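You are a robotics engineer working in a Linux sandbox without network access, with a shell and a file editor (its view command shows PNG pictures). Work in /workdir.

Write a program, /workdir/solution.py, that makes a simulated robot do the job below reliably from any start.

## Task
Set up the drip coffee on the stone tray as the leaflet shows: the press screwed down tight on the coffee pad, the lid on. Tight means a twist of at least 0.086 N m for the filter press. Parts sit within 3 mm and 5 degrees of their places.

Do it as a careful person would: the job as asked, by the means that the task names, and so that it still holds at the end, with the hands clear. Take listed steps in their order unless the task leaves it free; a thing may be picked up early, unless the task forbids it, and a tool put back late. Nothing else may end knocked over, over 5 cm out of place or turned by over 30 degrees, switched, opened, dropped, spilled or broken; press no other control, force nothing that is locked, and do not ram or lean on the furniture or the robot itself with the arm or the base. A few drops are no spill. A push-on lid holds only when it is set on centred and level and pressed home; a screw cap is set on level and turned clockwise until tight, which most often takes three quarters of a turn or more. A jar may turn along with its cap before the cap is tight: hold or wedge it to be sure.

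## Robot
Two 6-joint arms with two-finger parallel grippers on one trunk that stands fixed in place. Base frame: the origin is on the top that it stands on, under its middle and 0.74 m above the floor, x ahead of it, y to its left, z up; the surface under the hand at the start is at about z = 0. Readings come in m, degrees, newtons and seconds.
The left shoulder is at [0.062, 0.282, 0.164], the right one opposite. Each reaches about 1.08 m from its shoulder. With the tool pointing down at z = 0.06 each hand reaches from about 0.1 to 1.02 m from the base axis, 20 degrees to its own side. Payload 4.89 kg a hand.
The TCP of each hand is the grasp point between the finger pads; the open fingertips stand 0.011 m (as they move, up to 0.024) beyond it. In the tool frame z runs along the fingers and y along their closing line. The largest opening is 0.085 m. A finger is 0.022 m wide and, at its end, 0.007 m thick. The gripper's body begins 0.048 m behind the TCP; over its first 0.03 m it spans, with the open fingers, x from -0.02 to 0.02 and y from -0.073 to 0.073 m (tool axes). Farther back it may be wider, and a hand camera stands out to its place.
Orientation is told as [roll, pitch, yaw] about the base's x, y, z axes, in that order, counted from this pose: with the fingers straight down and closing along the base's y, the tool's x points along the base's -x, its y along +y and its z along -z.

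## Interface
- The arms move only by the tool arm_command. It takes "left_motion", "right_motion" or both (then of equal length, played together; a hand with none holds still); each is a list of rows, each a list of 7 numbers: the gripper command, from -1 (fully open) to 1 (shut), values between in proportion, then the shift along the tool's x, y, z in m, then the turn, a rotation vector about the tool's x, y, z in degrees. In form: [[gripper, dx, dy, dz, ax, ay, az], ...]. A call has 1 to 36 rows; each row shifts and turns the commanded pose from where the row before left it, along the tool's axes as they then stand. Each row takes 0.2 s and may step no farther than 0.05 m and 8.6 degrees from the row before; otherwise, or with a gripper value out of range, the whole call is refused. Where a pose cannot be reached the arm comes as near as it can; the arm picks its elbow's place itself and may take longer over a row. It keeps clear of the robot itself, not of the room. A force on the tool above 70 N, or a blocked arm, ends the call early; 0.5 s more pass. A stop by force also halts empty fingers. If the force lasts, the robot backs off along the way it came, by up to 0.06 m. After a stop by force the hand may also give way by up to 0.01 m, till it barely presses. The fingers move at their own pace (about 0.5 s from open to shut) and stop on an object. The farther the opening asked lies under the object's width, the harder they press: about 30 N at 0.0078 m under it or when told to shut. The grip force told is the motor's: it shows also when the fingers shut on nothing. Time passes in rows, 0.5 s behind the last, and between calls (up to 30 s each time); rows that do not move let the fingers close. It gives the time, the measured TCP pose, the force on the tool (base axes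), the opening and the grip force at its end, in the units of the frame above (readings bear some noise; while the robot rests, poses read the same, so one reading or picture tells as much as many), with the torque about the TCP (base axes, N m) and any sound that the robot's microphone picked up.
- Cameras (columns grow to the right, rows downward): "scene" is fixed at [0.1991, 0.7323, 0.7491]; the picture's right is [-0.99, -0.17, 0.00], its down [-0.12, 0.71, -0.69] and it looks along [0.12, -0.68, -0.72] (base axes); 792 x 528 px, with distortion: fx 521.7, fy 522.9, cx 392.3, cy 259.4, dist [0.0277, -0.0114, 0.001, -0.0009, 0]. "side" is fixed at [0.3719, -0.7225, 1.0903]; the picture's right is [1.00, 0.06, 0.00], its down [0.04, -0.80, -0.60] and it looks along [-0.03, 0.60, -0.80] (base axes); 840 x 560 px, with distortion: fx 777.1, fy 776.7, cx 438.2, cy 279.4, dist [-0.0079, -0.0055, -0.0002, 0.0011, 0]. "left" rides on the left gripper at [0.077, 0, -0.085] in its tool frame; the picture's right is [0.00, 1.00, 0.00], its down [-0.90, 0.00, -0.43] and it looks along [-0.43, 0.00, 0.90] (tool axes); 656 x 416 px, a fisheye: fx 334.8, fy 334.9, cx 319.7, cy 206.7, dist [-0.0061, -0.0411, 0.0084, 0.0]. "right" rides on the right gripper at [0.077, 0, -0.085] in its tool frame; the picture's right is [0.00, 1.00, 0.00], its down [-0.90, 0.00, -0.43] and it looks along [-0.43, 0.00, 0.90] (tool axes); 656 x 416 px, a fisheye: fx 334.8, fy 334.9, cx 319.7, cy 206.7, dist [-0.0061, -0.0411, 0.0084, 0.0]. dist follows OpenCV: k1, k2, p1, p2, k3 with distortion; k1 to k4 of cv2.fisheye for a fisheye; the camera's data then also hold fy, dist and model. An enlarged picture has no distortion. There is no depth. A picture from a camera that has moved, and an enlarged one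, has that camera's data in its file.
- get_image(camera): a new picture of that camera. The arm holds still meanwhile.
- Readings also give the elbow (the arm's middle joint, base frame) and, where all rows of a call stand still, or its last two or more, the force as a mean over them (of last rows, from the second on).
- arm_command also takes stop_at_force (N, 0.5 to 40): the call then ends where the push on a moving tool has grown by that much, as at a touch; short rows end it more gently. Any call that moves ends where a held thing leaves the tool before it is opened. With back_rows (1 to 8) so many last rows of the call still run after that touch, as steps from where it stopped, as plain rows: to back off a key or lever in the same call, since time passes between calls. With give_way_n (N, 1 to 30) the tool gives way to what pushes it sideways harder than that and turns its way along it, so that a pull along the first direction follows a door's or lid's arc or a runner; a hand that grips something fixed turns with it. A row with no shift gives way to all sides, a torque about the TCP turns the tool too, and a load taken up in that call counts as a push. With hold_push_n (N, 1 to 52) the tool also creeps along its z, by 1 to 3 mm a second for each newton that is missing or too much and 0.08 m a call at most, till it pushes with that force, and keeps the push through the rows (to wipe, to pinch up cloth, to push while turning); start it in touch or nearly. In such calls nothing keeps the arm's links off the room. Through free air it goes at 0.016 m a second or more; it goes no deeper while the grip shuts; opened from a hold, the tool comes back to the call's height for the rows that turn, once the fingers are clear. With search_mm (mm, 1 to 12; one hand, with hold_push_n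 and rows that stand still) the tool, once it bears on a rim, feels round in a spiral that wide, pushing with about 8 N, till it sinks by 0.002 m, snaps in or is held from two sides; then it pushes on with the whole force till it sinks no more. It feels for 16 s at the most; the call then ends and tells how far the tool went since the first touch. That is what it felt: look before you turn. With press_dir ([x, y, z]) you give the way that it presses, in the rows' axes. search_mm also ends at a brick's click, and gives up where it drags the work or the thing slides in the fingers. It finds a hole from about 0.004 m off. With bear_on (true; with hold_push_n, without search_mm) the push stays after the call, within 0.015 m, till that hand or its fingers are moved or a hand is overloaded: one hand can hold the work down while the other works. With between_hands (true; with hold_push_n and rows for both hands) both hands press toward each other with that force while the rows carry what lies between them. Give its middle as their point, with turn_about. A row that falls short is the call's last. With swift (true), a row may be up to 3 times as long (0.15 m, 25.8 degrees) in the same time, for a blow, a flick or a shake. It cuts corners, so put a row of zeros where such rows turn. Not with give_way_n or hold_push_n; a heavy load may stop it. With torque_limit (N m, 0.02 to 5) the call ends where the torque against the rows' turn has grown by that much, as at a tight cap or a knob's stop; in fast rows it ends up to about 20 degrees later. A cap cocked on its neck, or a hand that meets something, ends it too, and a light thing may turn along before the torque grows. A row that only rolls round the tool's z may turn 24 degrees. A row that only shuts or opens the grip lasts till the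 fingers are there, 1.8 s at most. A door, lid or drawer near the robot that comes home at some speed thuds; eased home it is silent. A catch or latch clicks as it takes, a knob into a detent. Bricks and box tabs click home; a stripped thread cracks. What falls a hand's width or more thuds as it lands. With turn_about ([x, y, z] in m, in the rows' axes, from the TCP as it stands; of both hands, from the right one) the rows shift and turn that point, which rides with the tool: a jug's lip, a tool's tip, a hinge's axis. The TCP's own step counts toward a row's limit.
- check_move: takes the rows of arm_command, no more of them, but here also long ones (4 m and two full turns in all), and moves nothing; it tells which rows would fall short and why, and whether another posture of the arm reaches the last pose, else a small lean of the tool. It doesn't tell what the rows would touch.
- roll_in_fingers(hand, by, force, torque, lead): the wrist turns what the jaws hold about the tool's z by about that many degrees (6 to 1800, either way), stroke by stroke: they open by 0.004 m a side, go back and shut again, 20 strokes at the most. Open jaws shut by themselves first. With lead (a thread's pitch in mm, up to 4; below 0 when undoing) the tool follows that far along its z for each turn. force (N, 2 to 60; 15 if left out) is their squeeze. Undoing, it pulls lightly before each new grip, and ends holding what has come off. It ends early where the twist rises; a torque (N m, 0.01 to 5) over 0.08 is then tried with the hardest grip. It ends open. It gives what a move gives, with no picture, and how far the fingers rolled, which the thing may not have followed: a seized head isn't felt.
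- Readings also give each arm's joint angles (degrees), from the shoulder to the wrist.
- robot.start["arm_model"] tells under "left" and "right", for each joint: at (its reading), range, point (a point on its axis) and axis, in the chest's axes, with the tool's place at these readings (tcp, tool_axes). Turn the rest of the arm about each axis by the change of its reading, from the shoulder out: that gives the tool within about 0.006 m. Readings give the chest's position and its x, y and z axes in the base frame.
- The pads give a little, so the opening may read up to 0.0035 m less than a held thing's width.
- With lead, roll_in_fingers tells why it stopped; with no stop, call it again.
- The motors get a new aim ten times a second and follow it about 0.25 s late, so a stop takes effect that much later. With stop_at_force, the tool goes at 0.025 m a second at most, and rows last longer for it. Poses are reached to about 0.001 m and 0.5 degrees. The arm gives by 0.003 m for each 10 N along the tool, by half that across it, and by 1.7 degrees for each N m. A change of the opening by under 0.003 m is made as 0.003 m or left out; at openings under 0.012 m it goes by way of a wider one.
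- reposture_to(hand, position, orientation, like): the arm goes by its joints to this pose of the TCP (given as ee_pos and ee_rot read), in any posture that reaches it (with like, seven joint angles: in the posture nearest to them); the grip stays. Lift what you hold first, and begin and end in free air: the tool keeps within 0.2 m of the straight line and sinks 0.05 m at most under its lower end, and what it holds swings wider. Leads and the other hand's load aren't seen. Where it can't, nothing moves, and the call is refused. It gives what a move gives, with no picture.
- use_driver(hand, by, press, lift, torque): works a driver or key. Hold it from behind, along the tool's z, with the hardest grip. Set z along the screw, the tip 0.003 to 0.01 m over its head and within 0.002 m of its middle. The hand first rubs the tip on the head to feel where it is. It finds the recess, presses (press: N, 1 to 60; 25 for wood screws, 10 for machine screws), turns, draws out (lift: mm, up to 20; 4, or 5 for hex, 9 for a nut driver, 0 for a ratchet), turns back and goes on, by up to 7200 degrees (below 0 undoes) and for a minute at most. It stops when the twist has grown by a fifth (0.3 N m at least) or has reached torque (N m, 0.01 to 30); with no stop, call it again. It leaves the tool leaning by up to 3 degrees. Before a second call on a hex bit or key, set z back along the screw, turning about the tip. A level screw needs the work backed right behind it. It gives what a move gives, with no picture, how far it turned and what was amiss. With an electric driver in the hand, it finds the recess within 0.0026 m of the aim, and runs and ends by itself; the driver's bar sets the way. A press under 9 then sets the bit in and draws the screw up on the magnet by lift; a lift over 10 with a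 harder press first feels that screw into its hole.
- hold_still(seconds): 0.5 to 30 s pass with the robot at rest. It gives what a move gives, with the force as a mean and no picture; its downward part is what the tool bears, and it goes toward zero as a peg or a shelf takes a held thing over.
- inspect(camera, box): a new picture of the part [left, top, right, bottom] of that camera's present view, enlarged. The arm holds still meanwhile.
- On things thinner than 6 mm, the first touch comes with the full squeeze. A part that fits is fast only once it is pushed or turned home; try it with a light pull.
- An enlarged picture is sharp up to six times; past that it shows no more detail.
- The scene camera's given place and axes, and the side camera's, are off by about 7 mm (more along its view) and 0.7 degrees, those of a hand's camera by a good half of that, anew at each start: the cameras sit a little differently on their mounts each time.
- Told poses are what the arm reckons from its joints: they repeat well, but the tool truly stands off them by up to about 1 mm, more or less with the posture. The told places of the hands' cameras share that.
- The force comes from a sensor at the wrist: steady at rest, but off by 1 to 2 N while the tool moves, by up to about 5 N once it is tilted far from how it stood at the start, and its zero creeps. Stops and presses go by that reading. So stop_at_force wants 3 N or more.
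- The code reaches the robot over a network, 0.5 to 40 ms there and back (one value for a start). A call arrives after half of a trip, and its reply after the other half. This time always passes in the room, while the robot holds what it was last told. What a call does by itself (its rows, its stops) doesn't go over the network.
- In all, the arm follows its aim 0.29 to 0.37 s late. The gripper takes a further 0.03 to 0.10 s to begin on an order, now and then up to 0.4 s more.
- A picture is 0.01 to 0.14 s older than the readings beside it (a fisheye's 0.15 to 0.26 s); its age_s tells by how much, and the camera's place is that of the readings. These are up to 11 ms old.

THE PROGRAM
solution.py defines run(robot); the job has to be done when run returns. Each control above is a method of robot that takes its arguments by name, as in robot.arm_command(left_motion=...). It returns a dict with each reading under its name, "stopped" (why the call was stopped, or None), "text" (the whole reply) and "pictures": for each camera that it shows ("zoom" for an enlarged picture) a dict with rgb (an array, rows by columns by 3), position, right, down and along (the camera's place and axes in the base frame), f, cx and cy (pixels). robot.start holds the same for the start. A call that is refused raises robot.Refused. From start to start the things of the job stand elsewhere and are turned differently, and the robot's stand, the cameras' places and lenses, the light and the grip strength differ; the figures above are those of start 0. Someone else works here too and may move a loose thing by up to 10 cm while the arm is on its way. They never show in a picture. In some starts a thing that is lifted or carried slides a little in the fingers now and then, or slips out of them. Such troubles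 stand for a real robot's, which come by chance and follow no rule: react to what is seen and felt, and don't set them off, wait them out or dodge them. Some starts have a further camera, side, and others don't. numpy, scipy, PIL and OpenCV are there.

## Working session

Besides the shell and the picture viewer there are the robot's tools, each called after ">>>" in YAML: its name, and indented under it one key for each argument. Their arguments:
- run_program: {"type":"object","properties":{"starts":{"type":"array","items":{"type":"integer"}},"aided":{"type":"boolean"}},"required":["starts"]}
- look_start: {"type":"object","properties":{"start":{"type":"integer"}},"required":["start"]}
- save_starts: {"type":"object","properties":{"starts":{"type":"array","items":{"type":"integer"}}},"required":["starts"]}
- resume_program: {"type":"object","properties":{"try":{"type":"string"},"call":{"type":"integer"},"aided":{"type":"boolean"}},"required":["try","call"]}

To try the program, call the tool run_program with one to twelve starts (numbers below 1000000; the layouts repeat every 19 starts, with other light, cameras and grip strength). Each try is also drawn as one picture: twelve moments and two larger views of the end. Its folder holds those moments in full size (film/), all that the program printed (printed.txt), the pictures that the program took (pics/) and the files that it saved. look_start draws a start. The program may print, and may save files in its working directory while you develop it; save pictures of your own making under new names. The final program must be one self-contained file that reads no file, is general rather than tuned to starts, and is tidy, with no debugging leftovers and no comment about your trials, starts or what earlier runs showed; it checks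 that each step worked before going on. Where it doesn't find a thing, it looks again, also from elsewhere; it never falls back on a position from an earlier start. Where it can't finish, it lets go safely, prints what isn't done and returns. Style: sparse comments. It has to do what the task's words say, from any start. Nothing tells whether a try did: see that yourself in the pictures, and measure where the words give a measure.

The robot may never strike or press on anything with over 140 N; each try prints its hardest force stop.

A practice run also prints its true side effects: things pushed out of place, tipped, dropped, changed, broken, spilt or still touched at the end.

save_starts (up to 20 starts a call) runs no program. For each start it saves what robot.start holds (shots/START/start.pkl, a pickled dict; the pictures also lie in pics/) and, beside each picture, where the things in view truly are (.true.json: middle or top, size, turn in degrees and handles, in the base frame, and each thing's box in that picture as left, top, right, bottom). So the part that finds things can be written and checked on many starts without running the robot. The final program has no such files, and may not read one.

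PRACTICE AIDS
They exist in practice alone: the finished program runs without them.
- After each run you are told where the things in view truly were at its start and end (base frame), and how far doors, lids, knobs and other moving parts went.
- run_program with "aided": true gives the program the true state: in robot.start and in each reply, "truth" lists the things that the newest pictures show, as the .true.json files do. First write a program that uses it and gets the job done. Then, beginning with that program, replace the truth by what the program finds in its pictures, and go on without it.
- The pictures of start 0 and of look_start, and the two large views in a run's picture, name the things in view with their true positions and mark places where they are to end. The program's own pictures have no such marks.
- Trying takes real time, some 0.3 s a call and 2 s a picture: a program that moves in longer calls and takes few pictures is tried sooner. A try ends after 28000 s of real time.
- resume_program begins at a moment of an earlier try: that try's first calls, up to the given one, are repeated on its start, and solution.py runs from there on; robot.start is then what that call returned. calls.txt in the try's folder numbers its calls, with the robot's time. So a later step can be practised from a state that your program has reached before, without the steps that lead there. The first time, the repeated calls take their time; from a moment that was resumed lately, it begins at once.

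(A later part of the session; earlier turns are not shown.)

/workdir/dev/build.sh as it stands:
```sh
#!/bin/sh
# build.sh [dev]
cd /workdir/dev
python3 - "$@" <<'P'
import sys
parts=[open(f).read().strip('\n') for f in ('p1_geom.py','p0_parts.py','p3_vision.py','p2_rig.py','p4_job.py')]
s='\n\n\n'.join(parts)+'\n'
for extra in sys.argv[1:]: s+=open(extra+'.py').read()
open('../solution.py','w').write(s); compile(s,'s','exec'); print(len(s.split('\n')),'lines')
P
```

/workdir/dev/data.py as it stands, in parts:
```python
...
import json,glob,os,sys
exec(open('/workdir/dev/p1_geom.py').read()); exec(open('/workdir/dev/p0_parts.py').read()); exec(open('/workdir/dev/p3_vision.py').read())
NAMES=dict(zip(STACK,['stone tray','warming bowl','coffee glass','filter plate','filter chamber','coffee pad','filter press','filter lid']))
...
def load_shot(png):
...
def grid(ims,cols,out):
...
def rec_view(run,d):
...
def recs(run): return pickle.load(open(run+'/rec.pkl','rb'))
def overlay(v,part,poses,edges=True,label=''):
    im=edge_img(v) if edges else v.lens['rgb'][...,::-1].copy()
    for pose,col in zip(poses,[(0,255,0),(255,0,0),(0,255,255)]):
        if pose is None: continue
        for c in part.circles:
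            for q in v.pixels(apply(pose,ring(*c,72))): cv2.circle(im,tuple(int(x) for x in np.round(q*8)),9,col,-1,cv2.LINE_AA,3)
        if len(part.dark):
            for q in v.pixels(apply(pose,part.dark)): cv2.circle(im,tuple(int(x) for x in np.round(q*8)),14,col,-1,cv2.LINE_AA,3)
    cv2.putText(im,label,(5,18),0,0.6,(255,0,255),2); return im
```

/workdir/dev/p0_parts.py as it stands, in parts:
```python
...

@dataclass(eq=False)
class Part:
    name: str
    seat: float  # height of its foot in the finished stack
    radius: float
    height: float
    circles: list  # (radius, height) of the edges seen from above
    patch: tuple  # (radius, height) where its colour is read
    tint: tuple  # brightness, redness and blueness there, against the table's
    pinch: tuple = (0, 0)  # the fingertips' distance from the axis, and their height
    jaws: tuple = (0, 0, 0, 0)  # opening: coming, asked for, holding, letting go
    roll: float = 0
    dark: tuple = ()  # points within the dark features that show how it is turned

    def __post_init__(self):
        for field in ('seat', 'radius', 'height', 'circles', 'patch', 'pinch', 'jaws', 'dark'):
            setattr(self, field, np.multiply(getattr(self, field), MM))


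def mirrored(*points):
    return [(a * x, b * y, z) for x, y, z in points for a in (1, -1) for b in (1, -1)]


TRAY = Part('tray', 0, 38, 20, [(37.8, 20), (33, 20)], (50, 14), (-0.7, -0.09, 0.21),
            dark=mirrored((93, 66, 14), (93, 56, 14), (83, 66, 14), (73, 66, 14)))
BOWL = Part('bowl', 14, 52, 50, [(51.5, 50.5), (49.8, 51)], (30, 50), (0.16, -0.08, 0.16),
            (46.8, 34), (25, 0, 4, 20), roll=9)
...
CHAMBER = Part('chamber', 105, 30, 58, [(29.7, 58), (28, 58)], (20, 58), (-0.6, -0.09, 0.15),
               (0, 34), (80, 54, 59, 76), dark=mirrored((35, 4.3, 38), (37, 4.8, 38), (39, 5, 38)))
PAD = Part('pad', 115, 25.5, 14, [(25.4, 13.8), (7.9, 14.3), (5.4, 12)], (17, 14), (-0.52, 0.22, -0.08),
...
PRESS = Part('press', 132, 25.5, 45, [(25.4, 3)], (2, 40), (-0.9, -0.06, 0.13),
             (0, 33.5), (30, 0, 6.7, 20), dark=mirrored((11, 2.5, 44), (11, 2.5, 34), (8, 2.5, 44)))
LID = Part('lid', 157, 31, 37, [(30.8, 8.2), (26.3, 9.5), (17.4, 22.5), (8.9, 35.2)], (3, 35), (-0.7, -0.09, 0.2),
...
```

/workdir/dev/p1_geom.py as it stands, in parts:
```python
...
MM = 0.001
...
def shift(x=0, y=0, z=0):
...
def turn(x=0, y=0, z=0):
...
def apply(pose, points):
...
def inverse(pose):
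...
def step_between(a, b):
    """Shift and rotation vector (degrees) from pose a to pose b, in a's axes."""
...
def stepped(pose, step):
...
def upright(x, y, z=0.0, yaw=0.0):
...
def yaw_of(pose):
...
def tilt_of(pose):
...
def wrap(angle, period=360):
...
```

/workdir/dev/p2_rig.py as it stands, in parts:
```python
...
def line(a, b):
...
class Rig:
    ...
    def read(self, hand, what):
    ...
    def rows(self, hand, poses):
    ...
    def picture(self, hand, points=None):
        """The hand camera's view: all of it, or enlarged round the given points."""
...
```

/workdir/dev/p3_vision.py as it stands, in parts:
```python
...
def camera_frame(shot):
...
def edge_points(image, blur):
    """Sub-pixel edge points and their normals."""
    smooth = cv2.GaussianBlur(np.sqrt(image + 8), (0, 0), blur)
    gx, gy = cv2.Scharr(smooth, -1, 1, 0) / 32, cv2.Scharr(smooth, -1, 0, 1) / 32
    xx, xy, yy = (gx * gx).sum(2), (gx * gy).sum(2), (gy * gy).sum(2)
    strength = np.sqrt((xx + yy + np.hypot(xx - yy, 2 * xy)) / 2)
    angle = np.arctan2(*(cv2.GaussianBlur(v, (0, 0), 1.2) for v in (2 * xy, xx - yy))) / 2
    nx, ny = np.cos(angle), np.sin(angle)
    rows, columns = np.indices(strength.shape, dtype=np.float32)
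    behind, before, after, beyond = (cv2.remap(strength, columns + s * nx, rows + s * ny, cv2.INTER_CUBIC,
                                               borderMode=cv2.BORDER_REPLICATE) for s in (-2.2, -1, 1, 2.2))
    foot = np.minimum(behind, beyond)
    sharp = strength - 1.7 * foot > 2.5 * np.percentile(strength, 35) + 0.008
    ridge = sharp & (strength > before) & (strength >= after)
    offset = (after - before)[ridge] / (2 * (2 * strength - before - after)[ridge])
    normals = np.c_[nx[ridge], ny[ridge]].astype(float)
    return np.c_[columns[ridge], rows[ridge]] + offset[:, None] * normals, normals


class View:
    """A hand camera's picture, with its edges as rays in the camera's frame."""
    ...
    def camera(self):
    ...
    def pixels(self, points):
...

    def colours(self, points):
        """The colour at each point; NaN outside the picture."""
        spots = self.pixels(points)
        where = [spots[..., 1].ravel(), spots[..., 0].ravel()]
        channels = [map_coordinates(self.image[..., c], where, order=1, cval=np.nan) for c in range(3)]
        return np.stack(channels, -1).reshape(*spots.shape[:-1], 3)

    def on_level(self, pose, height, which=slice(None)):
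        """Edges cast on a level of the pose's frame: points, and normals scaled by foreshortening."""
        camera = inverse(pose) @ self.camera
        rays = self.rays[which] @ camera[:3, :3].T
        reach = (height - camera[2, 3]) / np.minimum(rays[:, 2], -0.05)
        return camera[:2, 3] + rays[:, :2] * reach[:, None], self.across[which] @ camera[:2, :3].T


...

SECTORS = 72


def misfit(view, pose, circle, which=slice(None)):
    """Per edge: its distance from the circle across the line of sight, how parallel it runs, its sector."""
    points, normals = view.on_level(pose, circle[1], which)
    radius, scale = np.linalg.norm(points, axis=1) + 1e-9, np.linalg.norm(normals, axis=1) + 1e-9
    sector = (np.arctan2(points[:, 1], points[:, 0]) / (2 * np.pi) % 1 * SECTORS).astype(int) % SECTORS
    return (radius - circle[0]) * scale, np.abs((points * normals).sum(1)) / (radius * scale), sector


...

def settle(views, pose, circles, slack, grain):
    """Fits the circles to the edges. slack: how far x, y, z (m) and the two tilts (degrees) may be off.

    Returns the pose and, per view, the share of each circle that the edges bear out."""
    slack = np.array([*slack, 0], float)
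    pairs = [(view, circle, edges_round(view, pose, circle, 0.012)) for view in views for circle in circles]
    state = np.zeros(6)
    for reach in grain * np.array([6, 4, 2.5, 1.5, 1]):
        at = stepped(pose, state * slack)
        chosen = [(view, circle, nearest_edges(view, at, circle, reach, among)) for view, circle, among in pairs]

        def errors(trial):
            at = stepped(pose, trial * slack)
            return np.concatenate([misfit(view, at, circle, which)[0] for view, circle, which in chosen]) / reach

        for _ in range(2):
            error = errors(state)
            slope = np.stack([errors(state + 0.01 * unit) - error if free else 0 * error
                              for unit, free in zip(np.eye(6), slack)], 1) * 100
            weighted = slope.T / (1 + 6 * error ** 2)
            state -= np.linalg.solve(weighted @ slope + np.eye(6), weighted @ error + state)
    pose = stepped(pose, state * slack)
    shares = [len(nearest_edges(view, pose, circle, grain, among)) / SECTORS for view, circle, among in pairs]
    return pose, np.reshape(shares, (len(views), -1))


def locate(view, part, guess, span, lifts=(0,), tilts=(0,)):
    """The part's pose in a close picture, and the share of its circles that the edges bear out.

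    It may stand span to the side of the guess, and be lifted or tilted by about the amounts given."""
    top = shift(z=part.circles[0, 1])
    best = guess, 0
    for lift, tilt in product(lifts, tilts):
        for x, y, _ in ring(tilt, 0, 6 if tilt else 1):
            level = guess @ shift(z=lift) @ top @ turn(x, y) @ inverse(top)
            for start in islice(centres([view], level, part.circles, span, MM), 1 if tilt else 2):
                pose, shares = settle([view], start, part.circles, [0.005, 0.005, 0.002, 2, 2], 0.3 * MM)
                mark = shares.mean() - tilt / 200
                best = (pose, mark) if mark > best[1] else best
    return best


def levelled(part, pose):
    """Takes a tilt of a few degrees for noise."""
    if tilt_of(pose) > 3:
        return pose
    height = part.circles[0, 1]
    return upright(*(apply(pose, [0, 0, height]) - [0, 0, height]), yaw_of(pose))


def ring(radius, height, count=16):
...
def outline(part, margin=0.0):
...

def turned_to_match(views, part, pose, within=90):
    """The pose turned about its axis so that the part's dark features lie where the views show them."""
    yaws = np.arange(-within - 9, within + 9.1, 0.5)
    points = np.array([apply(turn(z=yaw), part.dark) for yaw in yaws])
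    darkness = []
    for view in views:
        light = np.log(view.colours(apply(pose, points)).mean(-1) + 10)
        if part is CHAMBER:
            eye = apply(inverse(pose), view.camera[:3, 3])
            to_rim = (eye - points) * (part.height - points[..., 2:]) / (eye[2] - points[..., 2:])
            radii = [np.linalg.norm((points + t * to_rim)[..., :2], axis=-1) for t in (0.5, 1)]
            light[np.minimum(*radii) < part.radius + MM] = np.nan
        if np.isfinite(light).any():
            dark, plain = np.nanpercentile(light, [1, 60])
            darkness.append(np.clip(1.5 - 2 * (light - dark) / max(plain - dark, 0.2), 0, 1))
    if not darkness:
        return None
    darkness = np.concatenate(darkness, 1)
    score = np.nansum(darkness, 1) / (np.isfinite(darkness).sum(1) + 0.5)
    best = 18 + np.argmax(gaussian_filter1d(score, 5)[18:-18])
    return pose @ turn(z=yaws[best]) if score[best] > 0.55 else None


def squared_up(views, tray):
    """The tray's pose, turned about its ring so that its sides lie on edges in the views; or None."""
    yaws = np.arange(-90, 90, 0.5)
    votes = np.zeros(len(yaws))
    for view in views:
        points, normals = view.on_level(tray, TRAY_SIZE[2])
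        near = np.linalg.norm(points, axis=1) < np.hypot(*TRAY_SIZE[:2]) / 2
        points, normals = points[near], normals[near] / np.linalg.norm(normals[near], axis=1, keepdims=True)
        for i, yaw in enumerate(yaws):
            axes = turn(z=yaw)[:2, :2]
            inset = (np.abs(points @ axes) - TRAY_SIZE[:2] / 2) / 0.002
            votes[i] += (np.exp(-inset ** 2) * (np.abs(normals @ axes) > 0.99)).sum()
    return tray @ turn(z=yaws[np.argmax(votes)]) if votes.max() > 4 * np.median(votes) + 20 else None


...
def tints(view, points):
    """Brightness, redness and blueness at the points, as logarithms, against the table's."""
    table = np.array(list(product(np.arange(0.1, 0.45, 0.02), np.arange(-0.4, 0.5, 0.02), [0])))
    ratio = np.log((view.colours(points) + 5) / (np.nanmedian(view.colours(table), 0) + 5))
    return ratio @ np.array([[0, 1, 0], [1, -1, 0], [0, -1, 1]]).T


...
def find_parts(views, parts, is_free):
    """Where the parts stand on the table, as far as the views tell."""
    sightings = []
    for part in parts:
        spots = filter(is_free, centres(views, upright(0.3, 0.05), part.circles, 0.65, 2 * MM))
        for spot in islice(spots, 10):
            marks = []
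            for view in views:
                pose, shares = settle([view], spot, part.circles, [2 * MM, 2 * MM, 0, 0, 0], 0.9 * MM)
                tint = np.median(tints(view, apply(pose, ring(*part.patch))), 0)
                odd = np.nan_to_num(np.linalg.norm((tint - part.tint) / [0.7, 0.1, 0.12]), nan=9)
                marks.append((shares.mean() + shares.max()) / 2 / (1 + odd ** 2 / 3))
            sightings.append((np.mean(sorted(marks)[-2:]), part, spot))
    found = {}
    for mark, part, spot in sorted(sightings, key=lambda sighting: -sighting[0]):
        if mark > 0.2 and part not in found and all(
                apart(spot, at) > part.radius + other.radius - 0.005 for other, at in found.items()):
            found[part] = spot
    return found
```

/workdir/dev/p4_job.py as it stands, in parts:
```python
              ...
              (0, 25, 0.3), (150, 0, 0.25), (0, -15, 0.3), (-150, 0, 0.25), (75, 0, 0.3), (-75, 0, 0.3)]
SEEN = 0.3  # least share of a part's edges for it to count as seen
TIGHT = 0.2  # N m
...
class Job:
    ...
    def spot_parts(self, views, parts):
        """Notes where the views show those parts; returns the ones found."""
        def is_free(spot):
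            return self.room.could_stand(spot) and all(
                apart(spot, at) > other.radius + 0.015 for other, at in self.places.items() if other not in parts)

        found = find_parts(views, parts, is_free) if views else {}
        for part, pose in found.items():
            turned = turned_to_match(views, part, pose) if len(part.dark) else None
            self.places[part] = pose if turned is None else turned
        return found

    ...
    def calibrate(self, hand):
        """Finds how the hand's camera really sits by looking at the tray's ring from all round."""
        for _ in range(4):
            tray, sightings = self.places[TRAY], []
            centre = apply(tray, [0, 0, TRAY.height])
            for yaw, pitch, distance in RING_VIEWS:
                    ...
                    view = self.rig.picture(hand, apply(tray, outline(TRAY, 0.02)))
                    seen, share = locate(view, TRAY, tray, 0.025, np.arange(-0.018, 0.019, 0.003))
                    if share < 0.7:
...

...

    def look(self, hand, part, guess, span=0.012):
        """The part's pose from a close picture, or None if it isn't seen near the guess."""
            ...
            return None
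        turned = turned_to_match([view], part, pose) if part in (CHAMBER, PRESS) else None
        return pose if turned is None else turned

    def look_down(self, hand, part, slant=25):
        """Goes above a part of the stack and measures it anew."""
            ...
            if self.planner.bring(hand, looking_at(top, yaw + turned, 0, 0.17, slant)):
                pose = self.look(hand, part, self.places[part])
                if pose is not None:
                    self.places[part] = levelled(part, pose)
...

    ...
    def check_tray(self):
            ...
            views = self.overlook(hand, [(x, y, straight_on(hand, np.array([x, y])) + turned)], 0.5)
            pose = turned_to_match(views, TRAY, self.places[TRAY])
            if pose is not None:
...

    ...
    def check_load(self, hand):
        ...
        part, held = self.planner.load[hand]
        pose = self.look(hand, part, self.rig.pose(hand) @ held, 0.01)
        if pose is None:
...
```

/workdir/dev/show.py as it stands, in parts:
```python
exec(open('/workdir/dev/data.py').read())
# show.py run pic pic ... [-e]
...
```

```bash
cd /workdir && python3 - <<'P'
s=open('dev/p3_vision.py').read()
a=s.index('def turned_to_match'); b=s.index('def squared_up')
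s=s[:a]+'''def contrast_round(view, part, pose, corners):
    """Along the outline of a convex piece of the part: how much darker it is inside than outside."""
    hull = cv2.convexHull(view.pixels(apply(pose, corners)).astype(np.float32))[:, 0]
    hull = np.r_[hull, hull[:1]]
    run = np.r_[0, np.cumsum(np.linalg.norm(np.diff(hull, axis=0), axis=1))]
    spots = np.stack([np.interp(np.linspace(0, run[-1], 49)[1:], run, hull[:, i]) for i in range(2)], 1)
    outward = (np.roll(spots, -1, 0) - np.roll(spots, 1, 0))[:, ::-1] * [0.3, -0.3]
    outside, inside = (np.log(view.sample(spots + side * outward).mean(-1) + 15) for side in (1, -1))
    contrast = np.clip(np.nan_to_num(outside - inside) / 0.6, -1, 1)
    if part is CHAMBER:
        mouth = view.pixels(apply(pose, ring(part.radius + MM, part.height))).astype(np.float32)
        contrast[[cv2.pointPolygonTest(mouth, tuple(spot), False) > 0 for spot in spots]] = 0
    return contrast


def turned_to_match(view, part, pose):
    """The pose, turned about its axis so that the part's black pieces lie where the view shows them; or None."""
    def score(yaw):
        return np.mean([contrast_round(view, part, pose @ turn(z=yaw), piece) for piece in part.dark])

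    best = max(range(-90, 90, 3), key=score)
    yaws = best + np.arange(-6, 6.1, 0.5)
    scores = np.array([score(yaw) for yaw in yaws])
    weights = np.maximum(scores - 0.7 * scores.max(), 0)
    turned_to_match.score = scores.max()
    return pose @ turn(z=yaws @ weights / weights.sum()) if scores.max() > 0.1 else None


'''+s[b:]
s=s.replace('''    def colours(self, points):
        """The colour at each point; NaN outside the picture."""
        spots = self.pixels(points)
''','''    def sample(self, spots):
        """The colour at each pixel; NaN outside the picture."""
''').replace("view.colours(points)","view.sample(view.pixels(points))").replace("view.colours(table)","view.sample(view.pixels(table))")
open('dev/p3_vision.py','w').write(s)
s=open('dev/p0_parts.py').read()
s=s.replace('''def mirrored(*points):
    return [(a * x, b * y, z) for x, y, z in points for a in (1, -1) for b in (1, -1)]
''','''KNOBS = [[(end * x, radius * np.cos(angle), 38 + radius * np.sin(angle))
          for x, radius in ((30, 4), (38.5, 6.5), (40, 5)) for angle in np.arange(0, 6.2, np.pi / 6)] for end in (1, -1)]
WING = [list(product((12, -12), (3.4, -3.4), (32.5, 44.5)))]
''').replace(''',
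            dark=mirrored((93, 66, 14), (93, 56, 14), (83, 66, 14), (73, 66, 14)))''',')').replace("dark=mirrored((35, 4.3, 38), (37, 4.8, 38), (39, 5, 38))","dark=KNOBS").replace("dark=mirrored((11, 2.5, 44), (11, 2.5, 34), (8, 2.5, 44))","dark=WING").replace("# points within the dark features that show how it is turned","# corners of the black pieces that show how it is turned")
open('dev/p0_parts.py','w').write(s)
s=open('dev/data.py').read()
s=s.replace("for q in v.pixels(apply(pose,part.dark)): cv2.circle(im,tuple(int(x) for x in np.round(q*8)),14,col,-1,cv2.LINE_AA,3)","for pc in part.dark: cv2.polylines(im,[np.round(cv2.convexHull(v.pixels(apply(pose,pc)).astype(np.float32))*8).astype(int)],True,col,1,cv2.LINE_AA,3)")
open('dev/data.py','w').write(s)
P
cat > /tmp/t2.py <<'P'
exec(open('/workdir/dev/data.py').read())
import time
ims=[]
for d in ('runs/013_start100','runs/013_start111'):
    log=[json.loads(l) for l in open(d+'/log.jsonl')]
    pics=[p for p in sorted(glob.glob(d+'/pics/*.png')) if not os.path.basename(p).startswith('000_')]
    for l,f in zip(log,pics):
        if l['tag'] in('filter chamber','filter press'):
            part=CHAMBER if 'cham' in l['tag'] else PRESS
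            sh=load_shot(f); T=np.array(l['tool']); v=View(sh,T,np.eye(4),inverse(T)@camera_frame(sh))
            t=l['truth'][NAMES[part]]
            p,sc=locate(v,part,upright(*t['centre'][:2]),0.015,(-0.006,0,0.006)); t0=time.time(); q=turned_to_match(v,part,p)
            print(f[-14:],part.name,t['yaw'],None if q is None else round(wrap(yaw_of(q)-t['yaw'],180),1),turned_to_match.score,time.time()-t0)
            ims.append(overlay(v,part,[p if q is None else q],False)[100:560,100:560])
grid(ims,4,'v/a.png')
P
python3 /tmp/t2.py
```

```text
s/198_zoom.png chamber -20.0 -1.1 0.2025742 0.055693626403808594
s/206_zoom.png chamber -20.0 -0.3 0.5272529 0.05331063270568848
s/244_zoom.png press -75.0 4.8 0.49769175 0.019474267959594727
s/252_zoom.png press -75.0 -0.5 0.57937855 0.018313884735107422
s/096_zoom.png chamber 73.0 -0.8 0.16064002 0.058336496353149414
s/104_zoom.png chamber 73.0 0.1 0.5420432 0.05946040153503418
s/112_zoom.png press 66.0 2.3 0.760945 0.01882004737854004
s/120_zoom.png press 66.0 -3.5 0.3365265 0.019095420837402344
```

View /workdir/v/a.png

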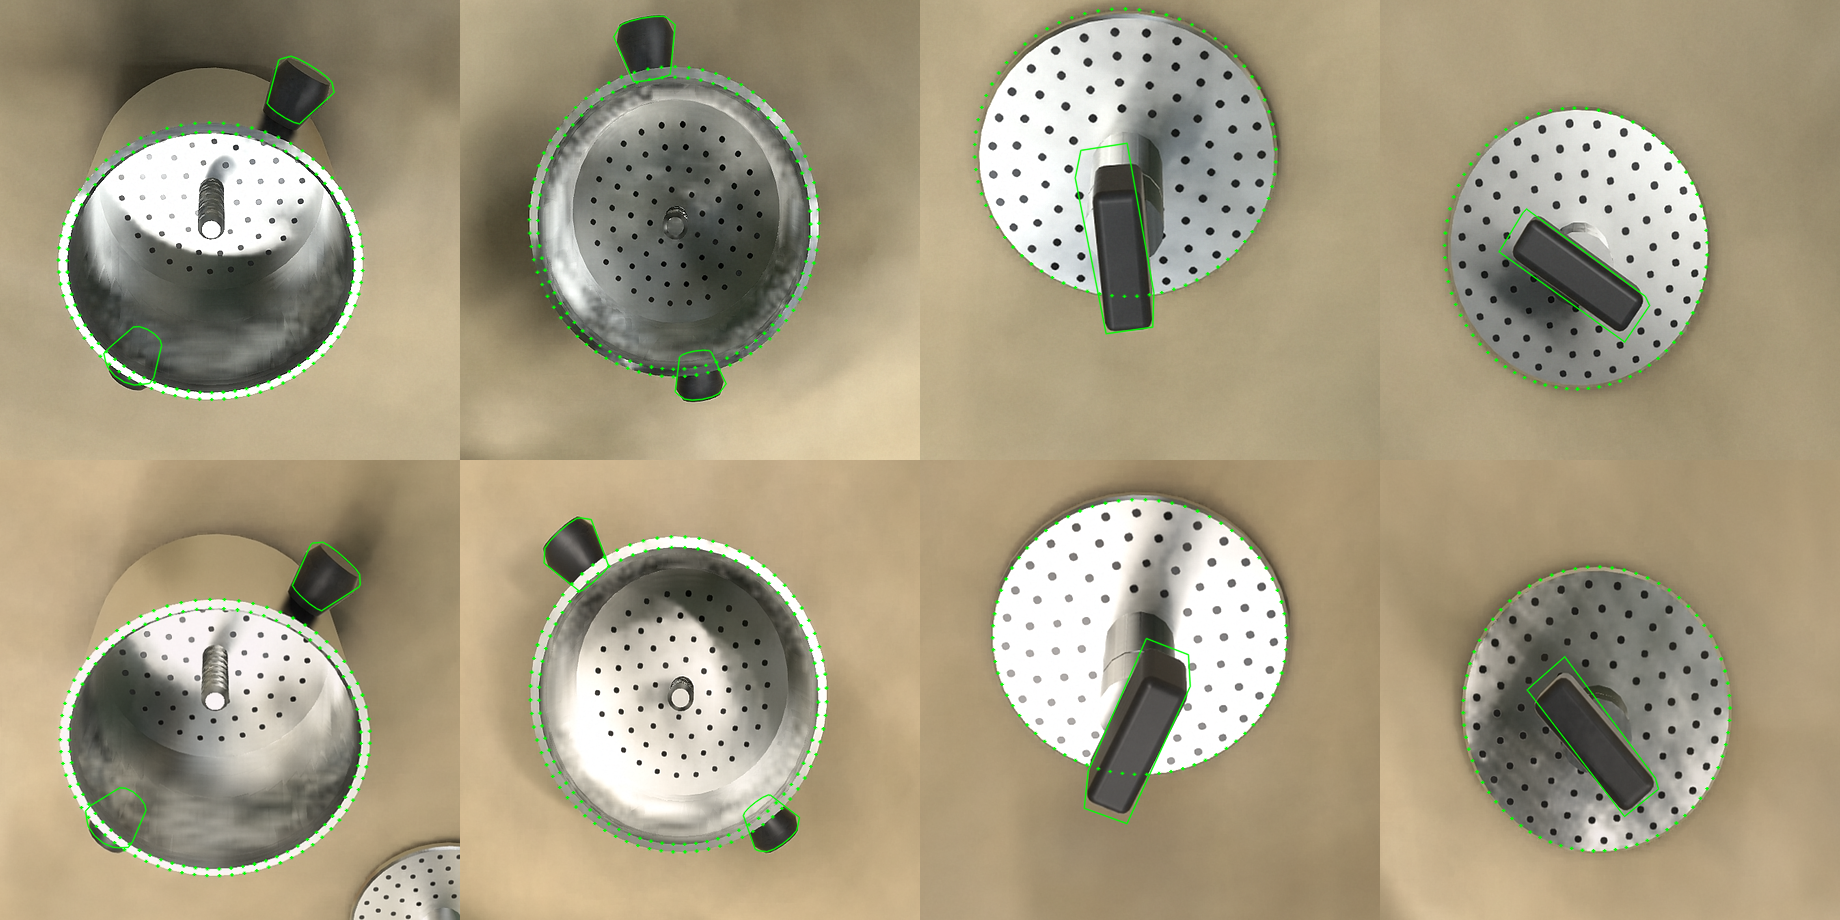

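```bash
cd /workdir && python3 - <<'P'
s=open('dev/p0_parts.py').read()
s=s.replace("product((12, -12), (3.4, -3.4), (32.5, 44.5))","product((11.3, -11.3), (3.2, -3.2), (34.5, 44.6))")
open('dev/p0_parts.py','w').write(s)
s=open('dev/p3_vision.py').read()
s=s.replace('''    """Sub-pixel edge points and their normals."""''','''    """Sub-pixel edge points, and their normals, which point to the brighter side."""''')
s=s.replace('''    normals = np.c_[nx[ridge], ny[ridge]].astype(float)
    return np.c_[columns[ridge], rows[ridge]] + offset[:, None] * normals, normals''','''    normals = np.c_[nx[ridge], ny[ridge]].astype(float)
    rise = np.where((gx.sum(2) * nx + gy.sum(2) * ny)[ridge] > 0, 1, -1)
    return np.c_[columns[ridge], rows[ridge]] + offset[:, None] * normals, normals * rise[:, None]''')
open('dev/p3_vision.py','w').write(s)
s=open('dev/p4_job.py').read()
s=s.replace('''        for part, pose in found.items():
            turned = turned_to_match(views, part, pose) if len(part.dark) else None
            self.places[part] = pose if turned is None else turned
''','''        for part, pose in found.items():
            turned = squared_up(views, pose) if part is TRAY else None
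            self.places[part] = pose if turned is None else turned
''').replace("turned_to_match([view], part, pose) if part in (CHAMBER, PRESS) else None","turned_to_match(view, part, pose) if len(part.dark) else None").replace("pose = turned_to_match(views, TRAY, self.places[TRAY])","pose = squared_up(views, self.places[TRAY])")
open('dev/p4_job.py','w').write(s)
P
cat >> dev/data.py <<'P'
def dual(v,pose,part):
    cam=inverse(pose)@v.camera; C=cam[:3,3]; n=v.across@cam[:3,:3].T; ray=v.rays@cam[:3,:3].T
    t=np.c_[-n[:,1],n[:,0],0*n[:,0]]; t/=np.linalg.norm(t,axis=1,keepdims=True)+1e-12
    # point on the ray at mid height decides outward sign
    P=C+ray*((part.circles[0,1]-C[2])/ray[:,2])[:,None]
    sg=np.sign((P[:,:2]*n[:,:2]).sum(1)); n=n*sg[:,None]
    d=n@C; th=np.arcsin(np.clip(n[:,2],-1,1))
    # distance of the ray from the axial plane of n, minimised over the part's height
    off=[((C+ray*((z-C[2])/ray[:,2])[:,None])*t).sum(1) for z in(0,part.height)]
    ok=(np.minimum(*off)<0.002)&(np.maximum(*off)>-0.002)
    return np.degrees(th[ok]),d[ok],sg[ok]
def dual_plot(items,part,ref,lo=-12,hi=6,W=900,H=700,span=55,circles=None):
    im=np.full((H,W,3),255,np.uint8)
    X=lambda th:(th+span)/(2*span)*W; Y=lambda y:(hi-y)/(hi-lo)*H
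    for y in range(int(lo),int(hi)+1,1 if hi-lo<25 else 5): cv2.line(im,(0,int(Y(y))),(W,int(Y(y))),(225,)*3); cv2.putText(im,str(y),(2,int(Y(y))),0,0.4,(0,0,0))
    for t in range(-50,51,10): cv2.line(im,(int(X(t)),0),(int(X(t)),H),(225,)*3); cv2.putText(im,str(t),(int(X(t)),H-3),0,0.4,(0,0,0))
    f=lambda c,th:c[0]*np.cos(np.radians(th))+c[1]*np.sin(np.radians(th))
    for c in (part.circles*1000 if circles is None else circles):
        th=np.arange(-span,span); cv2.polylines(im,[np.c_[X(th),Y(f(c,th)-f(ref,th))].astype(int)],False,(0,200,0),1,cv2.LINE_AA)
    for v,pose in items:
        th,d,sg=dual(v,pose,part); y=d*1000-f(ref,th)
        for a,b,s in zip(X(th),Y(y),sg):
            if 0<=b<H and 0<=a<W: im[int(b),int(a)]=(0,0,255) if s>0 else (255,0,0)
    cv2.putText(im,f'{part.name} ref {ref}',(40,16),0,0.55,(0,0,0)); return im
P
cat > /tmp/t4.py <<'P'
exec(open('/workdir/dev/data.py').read())
run=glob.glob('/workdir/runs/014*')[0]
it=[]
for r in recs(run):
    if r.get('part')=='bowl' and r['view']['pic'] in(93,98):
        it.append((rec_view(run,r['view']),upright(0.4235,0.2881)))
grid([dual_plot([i],BOWL,(51.5,50),-7,5) for i in it],2,'v/a.png')
P
python3 /tmp/t4.py
```

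```text
(no output)
```

View /workdir/v/a.png

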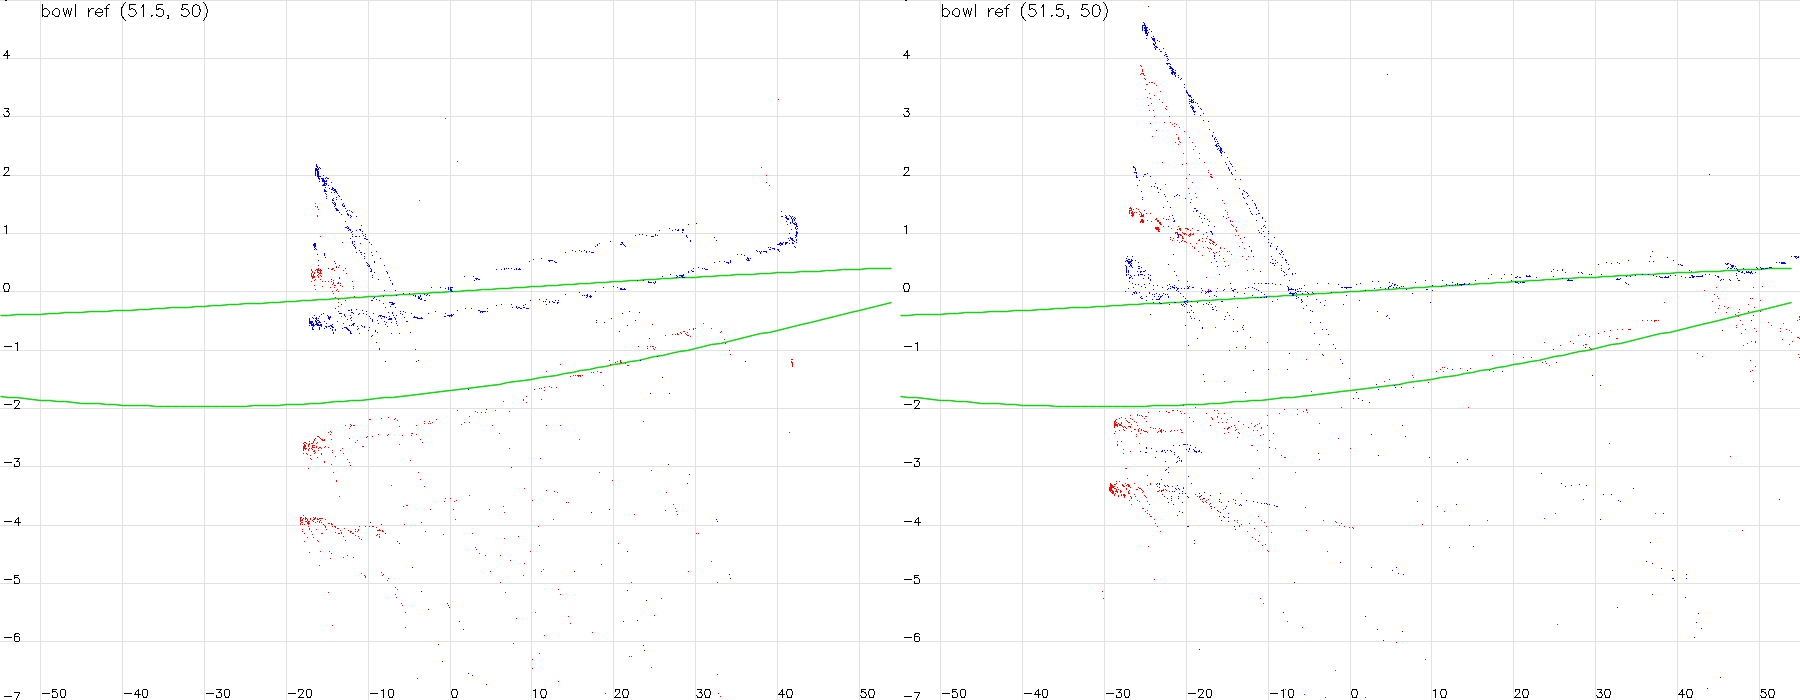

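```bash
cd /workdir && python3 - <<'P'
s=open('dev/p0_parts.py').read()
s=s.replace('''@dataclass(eq=False)
class Part:''','''class Circle:
    """A round edge. It may be known to be brighter inside (1) or outside (-1), or to show only on the near side."""

    def __init__(self, radius, height, bright=0, near=90):
        self.radius, self.height, self.bright = radius * MM, height * MM, bright
        self.rise = np.sin(np.radians(near))


@dataclass(eq=False)
class Part:''')
s=s.replace("    circles: list  # (radius, height) of the edges seen from above","    circles: list  # its round edges, the uppermost rim first")
s=s.replace("'height', 'circles', 'patch'","'height', 'patch'")
s=s.replace('''np.multiply(getattr(self, field), MM))
''','''np.multiply(getattr(self, field), MM))
        self.circles = [Circle(*circle) for circle in self.circles]
''')
s=s.replace("[(51.5, 50.5), (49.8, 51)]","[(51.5, 50.3, 1), (49.7, 51, -1), (49.8, 35, 0, -9)]")
open('dev/p0_parts.py','w').write(s)

s=open('dev/p3_vision.py').read()
s=s.replace('''        """Edges cast on a level of the pose's frame: points, and normals scaled by foreshortening."""''','''        """Edges cast on a level of the pose's frame: points, and the normals of their planes of sight."""''')
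s=s.replace("self.across[which] @ camera[:2, :3].T","self.across[which] @ camera[:3, :3].T")
a=s.index('def misfit'); b=s.index('def settle')
s=s[:a]+'''def misfit(view, pose, circle, which):
    """The edges' distances from the circle, across the line of sight."""
    points, normals = view.on_level(pose, circle.height, which)
    return (np.hypot(*points.T) - circle.radius) * np.hypot(*normals.T[:2])


def nearest_edges(view, pose, circle, reach, among):
    """In each sector of the circle, the nearest edge within reach that runs along it."""
    points, normals = view.on_level(pose, circle.height, among)
    radius, scale = np.hypot(*points.T) + 1e-9, np.hypot(*normals.T[:2]) + 1e-9
    distance = np.abs(radius - circle.radius) * scale
    outward = (points * normals[:, :2]).sum(1) / (radius * scale)
    good = np.flatnonzero((distance < reach) & (np.abs(outward) > 0.97) & (outward * circle.bright <= 0)
                          & (np.sign(outward) * normals[:, 2] < circle.rise))
    good = good[np.argsort(distance[good])]
    sector = np.arctan2(*points[good].T) / (2 * np.pi) * SECTORS // 1
    return among[good[np.unique(sector, return_index=True)[1]]]


def edges_round(view, pose, circle, margin):
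    points = view.on_level(pose, circle.height)[0]
    return np.flatnonzero(np.abs(np.hypot(*points.T) - circle.radius) < margin)


def centres(views, pose, circles, span, cell):
    """Likely places in the pose's plane, best first: each edge votes for the circles' centre."""
    bins = np.arange(-span - cell / 2, span + cell, cell)
    votes = np.zeros((len(bins) - 1,) * 2, np.float32)
    for view, circle in product(views, circles):
        points, normals = view.on_level(pose, circle.height)
        spokes = circle.radius * normals[:, :2] / (np.hypot(*normals.T[:2])[:, None] + 1e-9)
        for way in (circle.bright,) if circle.bright else (1, -1):
            votes += np.histogram2d(*(points + way * spokes)[-way * normals[:, 2] < circle.rise].T, [bins, bins])[0]
    votes = cv2.GaussianBlur(votes, (0, 0), 1) - cv2.GaussianBlur(votes, (0, 0), 3)
    peaks = np.argwhere((votes == cv2.dilate(votes, np.ones((5, 5)))) & (votes > 0))
    for peak in peaks[np.argsort(-votes[tuple(peaks.T)])]:
        yield pose @ shift(*(bins[peak] + cell / 2))


'''+s[b:]
s=s.replace("misfit(view, at, circle, which)[0] for","misfit(view, at, circle, which) for")
s=s.replace("part.circles[0, 1]","part.circles[0].height")
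s=s.replace('''        points, normals = points[near], normals[near] / np.linalg.norm(normals[near], axis=1, keepdims=True)''','''        points, normals = points[near], normals[near, :2] / np.hypot(*normals[near].T[:2])[:, None]''')
open('dev/p3_vision.py','w').write(s)
s=open('dev/data.py').read()
s=s.replace("part.circles[0,1]","part.circles[0].height").replace("ring(*c,72)","ring(c.radius,c.height,72)").replace("(part.circles*1000 if circles is None else circles)","([(c.radius*1000,c.height*1000) for c in part.circles] if circles is None else circles)")
open('dev/data.py','w').write(s)
P
cat > /tmp/t5.py <<'P'
exec(open('/workdir/dev/data.py').read())
import time
run=glob.glob('/workdir/runs/014*')[0]
ims=[]
for r in recs(run):
    if r.get('part')=='bowl':
        v=rec_view(run,r['view']); t=r['truth']['warming bowl']; t0=time.time()
        p,m=locate(v,BOWL,r['guess'],0.01); p2,m2=locate(v,BOWL,r['guess'],0.016,(0,-0.005,0.005,-0.01),(0,7,14))
        c=lambda p:(apply(p,[0,0,0.025])-t['centre'])*1000
        print(v.pic,'tilt',t['tilt'],'|',c(p).round(1),'%.1f %.2f'%(tilt_of(p),m),'|',c(p2).round(1),'%.1f %.2f'%(tilt_of(p2),m2),'%.1f'%(time.time()-t0))
        if v.pic in(113,135,138): ims.append(overlay(v,BOWL,[p2],False))
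grid(ims,3,'v/a.png')
P
python3 /tmp/t5.py
```

```text
93 tilt 0 | [-0.9  0.4  1. ] 0.4 0.57 | [-0.9  0.4  1. ] 0.4 0.57 0.9
98 tilt 0 | [-0.6  0.   0.5] 0.4 0.56 | [-0.6  0.   0.5] 0.4 0.56 1.0
104 tilt 1 | [-0.4 -0.   0.2] 0.7 0.42 | [-0.4 -0.   0.2] 0.7 0.42 1.0
113 tilt 2 | [-3.   1.5  2.1] 0.9 0.39 | [-1.6  1.1  0.3] 1.2 0.44 1.1
116 tilt 2 | [-3.5  1.   2.5] 0.5 0.31 | [-3.5  1.   2.5] 0.5 0.31 1.0
121 tilt 2 | [-3.   0.5  1.6] 0.4 0.42 | [-1.7  0.2  0.1] 1.3 0.43 1.1
126 tilt 1 | [-2.9  1.   1.5] 0.2 0.44 | [-2.9  1.   1.5] 0.2 0.44 1.1
135 tilt 2 | [-4.1  2.2  7.6] 1.0 0.24 | [-1.1  0.  -2.5] 0.8 0.31 1.0
138 tilt 6 | [-6.8  8.   7.5] 0.8 0.31 | [-2.4  1.7  0. ] 5.4 0.38 1.0
143 tilt 6 | [-5.8  7.4  6.8] 1.4 0.35 | [-5.8  7.4  6.8] 1.4 0.35 0.9
146 tilt 6 | [-4.9  6.   5.5] 1.6 0.30 | [-0.  -1.2 -3. ] 7.1 0.30 0.9
```

```bash
cd /workdir && cat > /tmp/t5.py <<'P'
exec(open('/workdir/dev/data.py').read())
import time
run=glob.glob('/workdir/runs/014*')[0]
ims=[]; rng=np.random.default_rng(0)
for r in recs(run):
    if r.get('part')=='bowl' and r['view']['pic']>100:
        v=rec_view(run,r['view']); t=r['truth']['warming bowl']; t0=time.time()
        c=lambda p:(apply(p,[0,0,0.025])-t['centre'])*1000
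        res=[]
        for k in range(60):
            g=shift(*t['centre'])@turn(z=yaw_of(r['guess']))@turn(*rng.normal(0,4,2))@shift(*rng.normal(0,0.001,3))@shift(z=-0.025)
            p,s=settle([v],g,BOWL.circles,[0.02,0.02,0.02,20,20],0.3*MM); res.append((s.mean(),p,s))
        res.sort(key=lambda a:-a[0])
        print(v.pic,'tilt',t['tilt'],*['| %s %.1f %.2f'%(c(p).round(1),tilt_of(p),m) for m,p,s in res[0:30:10]],res[0][2], step_between(r['guess'],res[0][1])[3:].round(1))
        if v.pic in(113,135,138): ims.append(overlay(v,BOWL,[res[0][1]],True))
grid(ims,3,'v/a.png')
P
python3 /tmp/t5.py
```

```text
104 tilt 1 | [-0.5 -0.2  0.4] 0.6 0.43 | [ 1.3  2.7 -2.3] 1.9 0.37 | [ 2.1  4.7 -2.8] 2.6 0.30 [[0.5972 0.4167 0.2639]] [ 0.7 -0.2  0. ]
113 tilt 2 | [-1.8  1.   0.5] 1.2 0.44 | [ 1.6  0.9 -2.3] 0.8 0.32 | [ 0.3  1.3 -0.3] 1.4 0.27 [[0.6806 0.3056 0.3333]] [-0.6 -1.2 -0. ]
116 tilt 2 | [-1.6  0.6  0.4] 1.1 0.37 | [ 1.6  0.4 -2. ] 1.3 0.28 | [0.3 1.1 0.7] 2.2 0.25 [[0.6806 0.1389 0.2917]] [ 0.4 -1.1  0. ]
121 tilt 2 | [-1.7  0.2  0.2] 1.3 0.43 | [ 1.6  0.1 -2.5] 2.2 0.31 | [-0.1  0.4 -0.5] 0.6 0.26 [[0.6806 0.3194 0.2917]] [ 0.7 -1.1  0. ]
126 tilt 1 | [-1.6  0.7  0.1] 1.0 0.44 | [ 1.2  0.6 -2.3] 1.8 0.33 | [ 4.   0.9 -3. ] 1.7 0.25 [[0.6806 0.3472 0.3056]] [ 0.6 -0.6 -0. ]
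135 tilt 2 | [-2.6  2.   0.4] 2.1 0.41 | [-0.1  0.3 -1.2] 3.2 0.25 | [ 0.7 -0.  -2.1] 4.1 0.20 [[0.6944 0.1944 0.3333]] [-1.4  1.  -0. ]
138 tilt 6 | [-2.4  1.8  0.1] 5.3 0.42 | [-2.7  2.5  1.2] 4.1 0.29 | [0.6 1.  1.3] 0.7 0.24 [[0.6667 0.2639 0.3333]] [ 2.8 -4.6 -0.2]
143 tilt 6 | [ 0.8 -0.7 -2.1] 5.9 0.37 | [ 0.6 -0.1 -1.1] 4.5 0.30 | [ 0.3 -1.8 -3.4] 7.6 0.26 [[0.5833 0.3194 0.1944]] [ 4.  -4.5 -0. ]
146 tilt 6 | [ 0.1 -0.6 -2.1] 5.9 0.35 | [-0.1  0.4 -0.3] 3.5 0.29 | [ 1.8 -0.1 -0.6] 3.1 0.24 [[0.5833 0.2083 0.2639]] [ 3.8 -4.  -0.1]
```

```bash
cd /workdir && python3 - <<'P'
s=open('dev/p3_vision.py').read()
a=s.index('def misfit'); b=s.index('def levelled')
s=s[:a]+'''def misfit(view, pose, circle, which):
    """The edges' distances from the circle, across the line of sight."""
    points, normals = view.on_level(pose, circle.height, which)
    return (np.hypot(*points.T) - circle.radius) * np.hypot(*normals.T[:2])


def edges_along(view, pose, circle, reach, parallel, among=None):
    """The edges within reach that run along the circle, nearest first, and their sectors."""
    among = np.arange(len(view.rays)) if among is None else among
    points, normals = view.on_level(pose, circle.height, among)
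    radius, scale = np.hypot(*points.T) + 1e-9, np.hypot(*normals.T[:2]) + 1e-9
    distance = np.abs(radius - circle.radius) * scale
    outward = (points * normals[:, :2]).sum(1) / (radius * scale)
    good = np.flatnonzero((distance < reach) & (np.abs(outward) > parallel) & (outward * circle.bright <= 0)
                          & (np.sign(outward) * normals[:, 2] < circle.rise))
    good = good[np.argsort(distance[good])]
    return among[good], np.arctan2(*points[good].T) / (2 * np.pi) * SECTORS // 1


def nearest_edges(view, pose, circle, reach, among):
    edges, sectors = edges_along(view, pose, circle, reach, 0.97, among)
    return edges[np.unique(sectors, return_index=True)[1]]


def centres(views, pose, circles, span, cell):
    """Likely places in the pose's plane, best first: each edge votes for the circles' centre."""
    bins = np.arange(-span - cell / 2, span + cell, cell)
    votes = np.zeros((len(bins) - 1,) * 2, np.float32)
    for view, circle in product(views, circles):
        points, normals = view.on_level(pose, circle.height)
        spokes = circle.radius * normals[:, :2] / (np.hypot(*normals.T[:2])[:, None] + 1e-9)
        for way in (circle.bright,) if circle.bright else (1, -1):
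            votes += np.histogram2d(*(points + way * spokes)[-way * normals[:, 2] < circle.rise].T, [bins, bins])[0]
    votes = cv2.GaussianBlur(votes, (0, 0), 1) - cv2.GaussianBlur(votes, (0, 0), 3)
    peaks = np.argwhere((votes == cv2.dilate(votes, np.ones((5, 5)))) & (votes > 0))
    for peak in peaks[np.argsort(-votes[tuple(peaks.T)])]:
        yield pose @ shift(*(bins[peak] + cell / 2))


class Fit:
    """Lays a part's circles on a view's edges. Its state is the pose's change, in units of the slack."""

    def __init__(self, view, part, pose, slack):
        self.view, self.circles = view, part.circles
        self.rim = shift(z=part.circles[0].height)
        self.pose, self.slack = pose, np.array([*slack, 0], float)
        self.near = [edges_along(view, pose, circle, 0.01, 0.7)[0] for circle in self.circles]

    def at(self, state):
        return stepped(self.pose @ self.rim, np.r_[state, 0] * self.slack) @ inverse(self.rim)

    def linear(self, state, chosen):
        """The chosen edges' distances from their circles, and how these change with the state."""
        poses = [self.at(state + step) for step in np.r_[np.zeros((1, 5)), 0.01 * np.eye(5)]]
        errors = np.array([np.concatenate([misfit(self.view, pose, circle, which)
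                                           for circle, which in zip(self.circles, chosen)]) for pose in poses])
        return errors[0], (errors[1:] - errors[0]).T * 100

    def matches(self, state, reach):
        pose = self.at(state)
        return [nearest_edges(self.view, pose, circle, reach, near) for circle, near in zip(self.circles, self.near)]

    def settle(self, state, reaches):
        """The best state near the given one, and the share of each circle that the edges bear out."""
        for reach in reaches:
            error, slope = (part / reach for part in self.linear(state, self.matches(state, reach)))
            weighted = 4 * slope.T / (1 + 6 * error ** 2)
            state = state - np.linalg.solve(weighted @ slope + np.eye(5), weighted @ error + state)
        return state, np.array([len(edges) / SECTORS for edges in self.matches(state, reaches[-1])])

    def leads(self, trials=3000, keep=3):
        """Promising states: each trial passes the circles through five edges drawn at random."""
        chosen = [edges_along(self.view, self.pose, circle, 0.006, 0.95, near)[0][::2]
                  for circle, near in zip(self.circles, self.near)]
        error, slope = (part.astype(np.float32) / GRAIN for part in self.linear(np.zeros(5), chosen))
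        if len(error) < 20:
            return []
        drawn = np.random.default_rng(0).integers(len(error), size=(trials, 5))
        rows = slope[drawn]
        states = -np.linalg.solve(rows.mT @ rows + 0.1 * np.eye(5), rows.mT @ error[drawn][..., None])[..., 0]
        for width, count in ((2, 60), (2, 60), (1.5, 40), (1, 30), (1, 30), (0.7, 30)):
            weights = np.maximum(0, 1 - ((error + states.astype(np.float32) @ slope.T) / (1.5 * width)) ** 2) ** 2
            best = np.argsort((states ** 2).sum(1) - weights.sum(1))[:count]
            weighted = weights[best, None] * slope.T
            states = -np.linalg.solve(weighted @ slope + np.eye(5), weighted @ error[:, None])[..., 0]
        distinct = [state for i, state in enumerate(states)
                    if all(np.abs((state - other) @ slope.T).mean() > 1 for other in states[:i])]
        return distinct[:keep]


def locate(view, part, guess, span, lift, tilt):
    """The part's pose in a close picture, and the share of its circles that the edges bear out.

    It may stand span to the side of the guess, and be lifted and tilted by about the amounts given."""
    best, most = (guess, 0), 0
    for start in [guess, *islice(centres([view], guess, part.circles, span, MM), 2)]:
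        fit = Fit(view, part, start, [0.006, 0.006, lift, tilt, tilt])
        for lead in fit.leads():
            state, shares = fit.settle(lead, GRAIN * np.array([3, 2, 1.5, 1, 1]))
            mark = shares.mean() - (state[2:] ** 2).sum() / 100
            if mark > most:
                best, most = (fit.at(state), shares.mean()), mark
    return best


'''+s[b:]
s=s.replace("SECTORS = 72\n","SECTORS = 72\nGRAIN = 0.3 * MM\n")
s=s.replace('''                pose, shares = settle([view], spot, part.circles, [2 * MM, 2 * MM, 0, 0, 0], 0.9 * MM)
''','''                fit = Fit(view, part, spot, [2 * MM, 2 * MM, 0, 0, 0])
                state, shares = fit.settle(np.zeros(5), MM * np.array([5, 3, 2, 1.4, 0.9]))
                pose = fit.at(state)
''')
open('dev/p3_vision.py','w').write(s)
P
python3 -c "import numpy,scipy,cv2;print(numpy.__version__,scipy.__version__,cv2.__version__)"
cat > /tmp/t5.py <<'P'
exec(open('/workdir/dev/data.py').read())
import time
run=glob.glob('/workdir/runs/014*')[0]
ims=[]
for r in recs(run):
    if r.get('part')=='bowl':
        v=rec_view(run,r['view']); t=r['truth']['warming bowl']; t0=time.time()
        p,m=locate(v,BOWL,r['guess'],0.016,0.006,6)
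        c=lambda p:(apply(p,[0,0,0.025])-t['centre'])*1000
        print(v.pic,'tilt',t['tilt'],'|',c(p).round(1),'%.1f %.2f'%(tilt_of(p),m),'%.1f'%(time.time()-t0))
        if v.pic in(113,135,146): ims.append(overlay(v,BOWL,[p],False))
grid(ims,3,'v/a.png')
P
python3 /tmp/t5.py
```

```text
2.3.5 1.16.1 4.12.0
93 tilt 0 | [-0.9  0.4  1. ] 0.4 0.57 0.2
98 tilt 0 | [-0.6  0.1  0.5] 0.4 0.55 0.2
104 tilt 1 | [-0.5 -0.1  0.3] 0.7 0.42 0.2
113 tilt 2 | [-1.8  1.1  0.5] 1.2 0.44 0.2
116 tilt 2 | [-1.7  0.6  0.5] 1.0 0.37 0.2
121 tilt 2 | [-1.8  0.2  0.2] 1.2 0.43 0.2
126 tilt 1 | [-1.7  0.7  0.1] 1.0 0.44 0.2
135 tilt 2 | [-2.5  2.   0.4] 2.1 0.41 0.2
138 tilt 6 | [-2.8  2.2  0.5] 5.1 0.42 0.2
143 tilt 6 | [-2.3  2.4  0.9] 5.4 0.45 0.2
146 tilt 6 | [-2.5  2.1  0.6] 5.3 0.43 0.2
```

```bash
cd /workdir && python3 - <<'P'
s=open('dev/p4_job.py').read()
s=s.replace("locate(view, TRAY, tray, 0.025, np.arange(-0.018, 0.019, 0.003))","locate(view, TRAY, tray, 0.025, 0.012, 2)")
a=s.index("    def look(self"); b=s.index("    def look_down")
s=s[:a]+'''    def look(self, hand, part, guess, span=0.012, lift=0.002, tilt=2):
        """The part's pose from a close picture, or None if it isn't seen near the guess."""
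        view = self.rig.picture(hand, apply(guess, outline(part, span + 0.003)))
        pose, share = locate(view, part, guess, span, lift, tilt)
        if share < SEEN:
            return None
        turned = turned_to_match(view, part, pose) if len(part.dark) else None
        return pose if turned is None else turned

'''+s[b:]
s=s.replace("pose = self.look(hand, part, self.places[part])\n                if pose is not None:","pose = self.look(hand, part, self.places[part], 0.012, 0.004, 4)\n                if pose is not None:")
s=s.replace("self.rig.pose(hand) @ held, 0.01)","self.rig.pose(hand) @ held, 0.012, 0.006, 6)")
s=s.replace("SEEN = 0.3 ","SEEN = 0.22 ")
open('dev/p4_job.py','w').write(s)
P
dev/build.sh debug
```

```text
1371 lines
```

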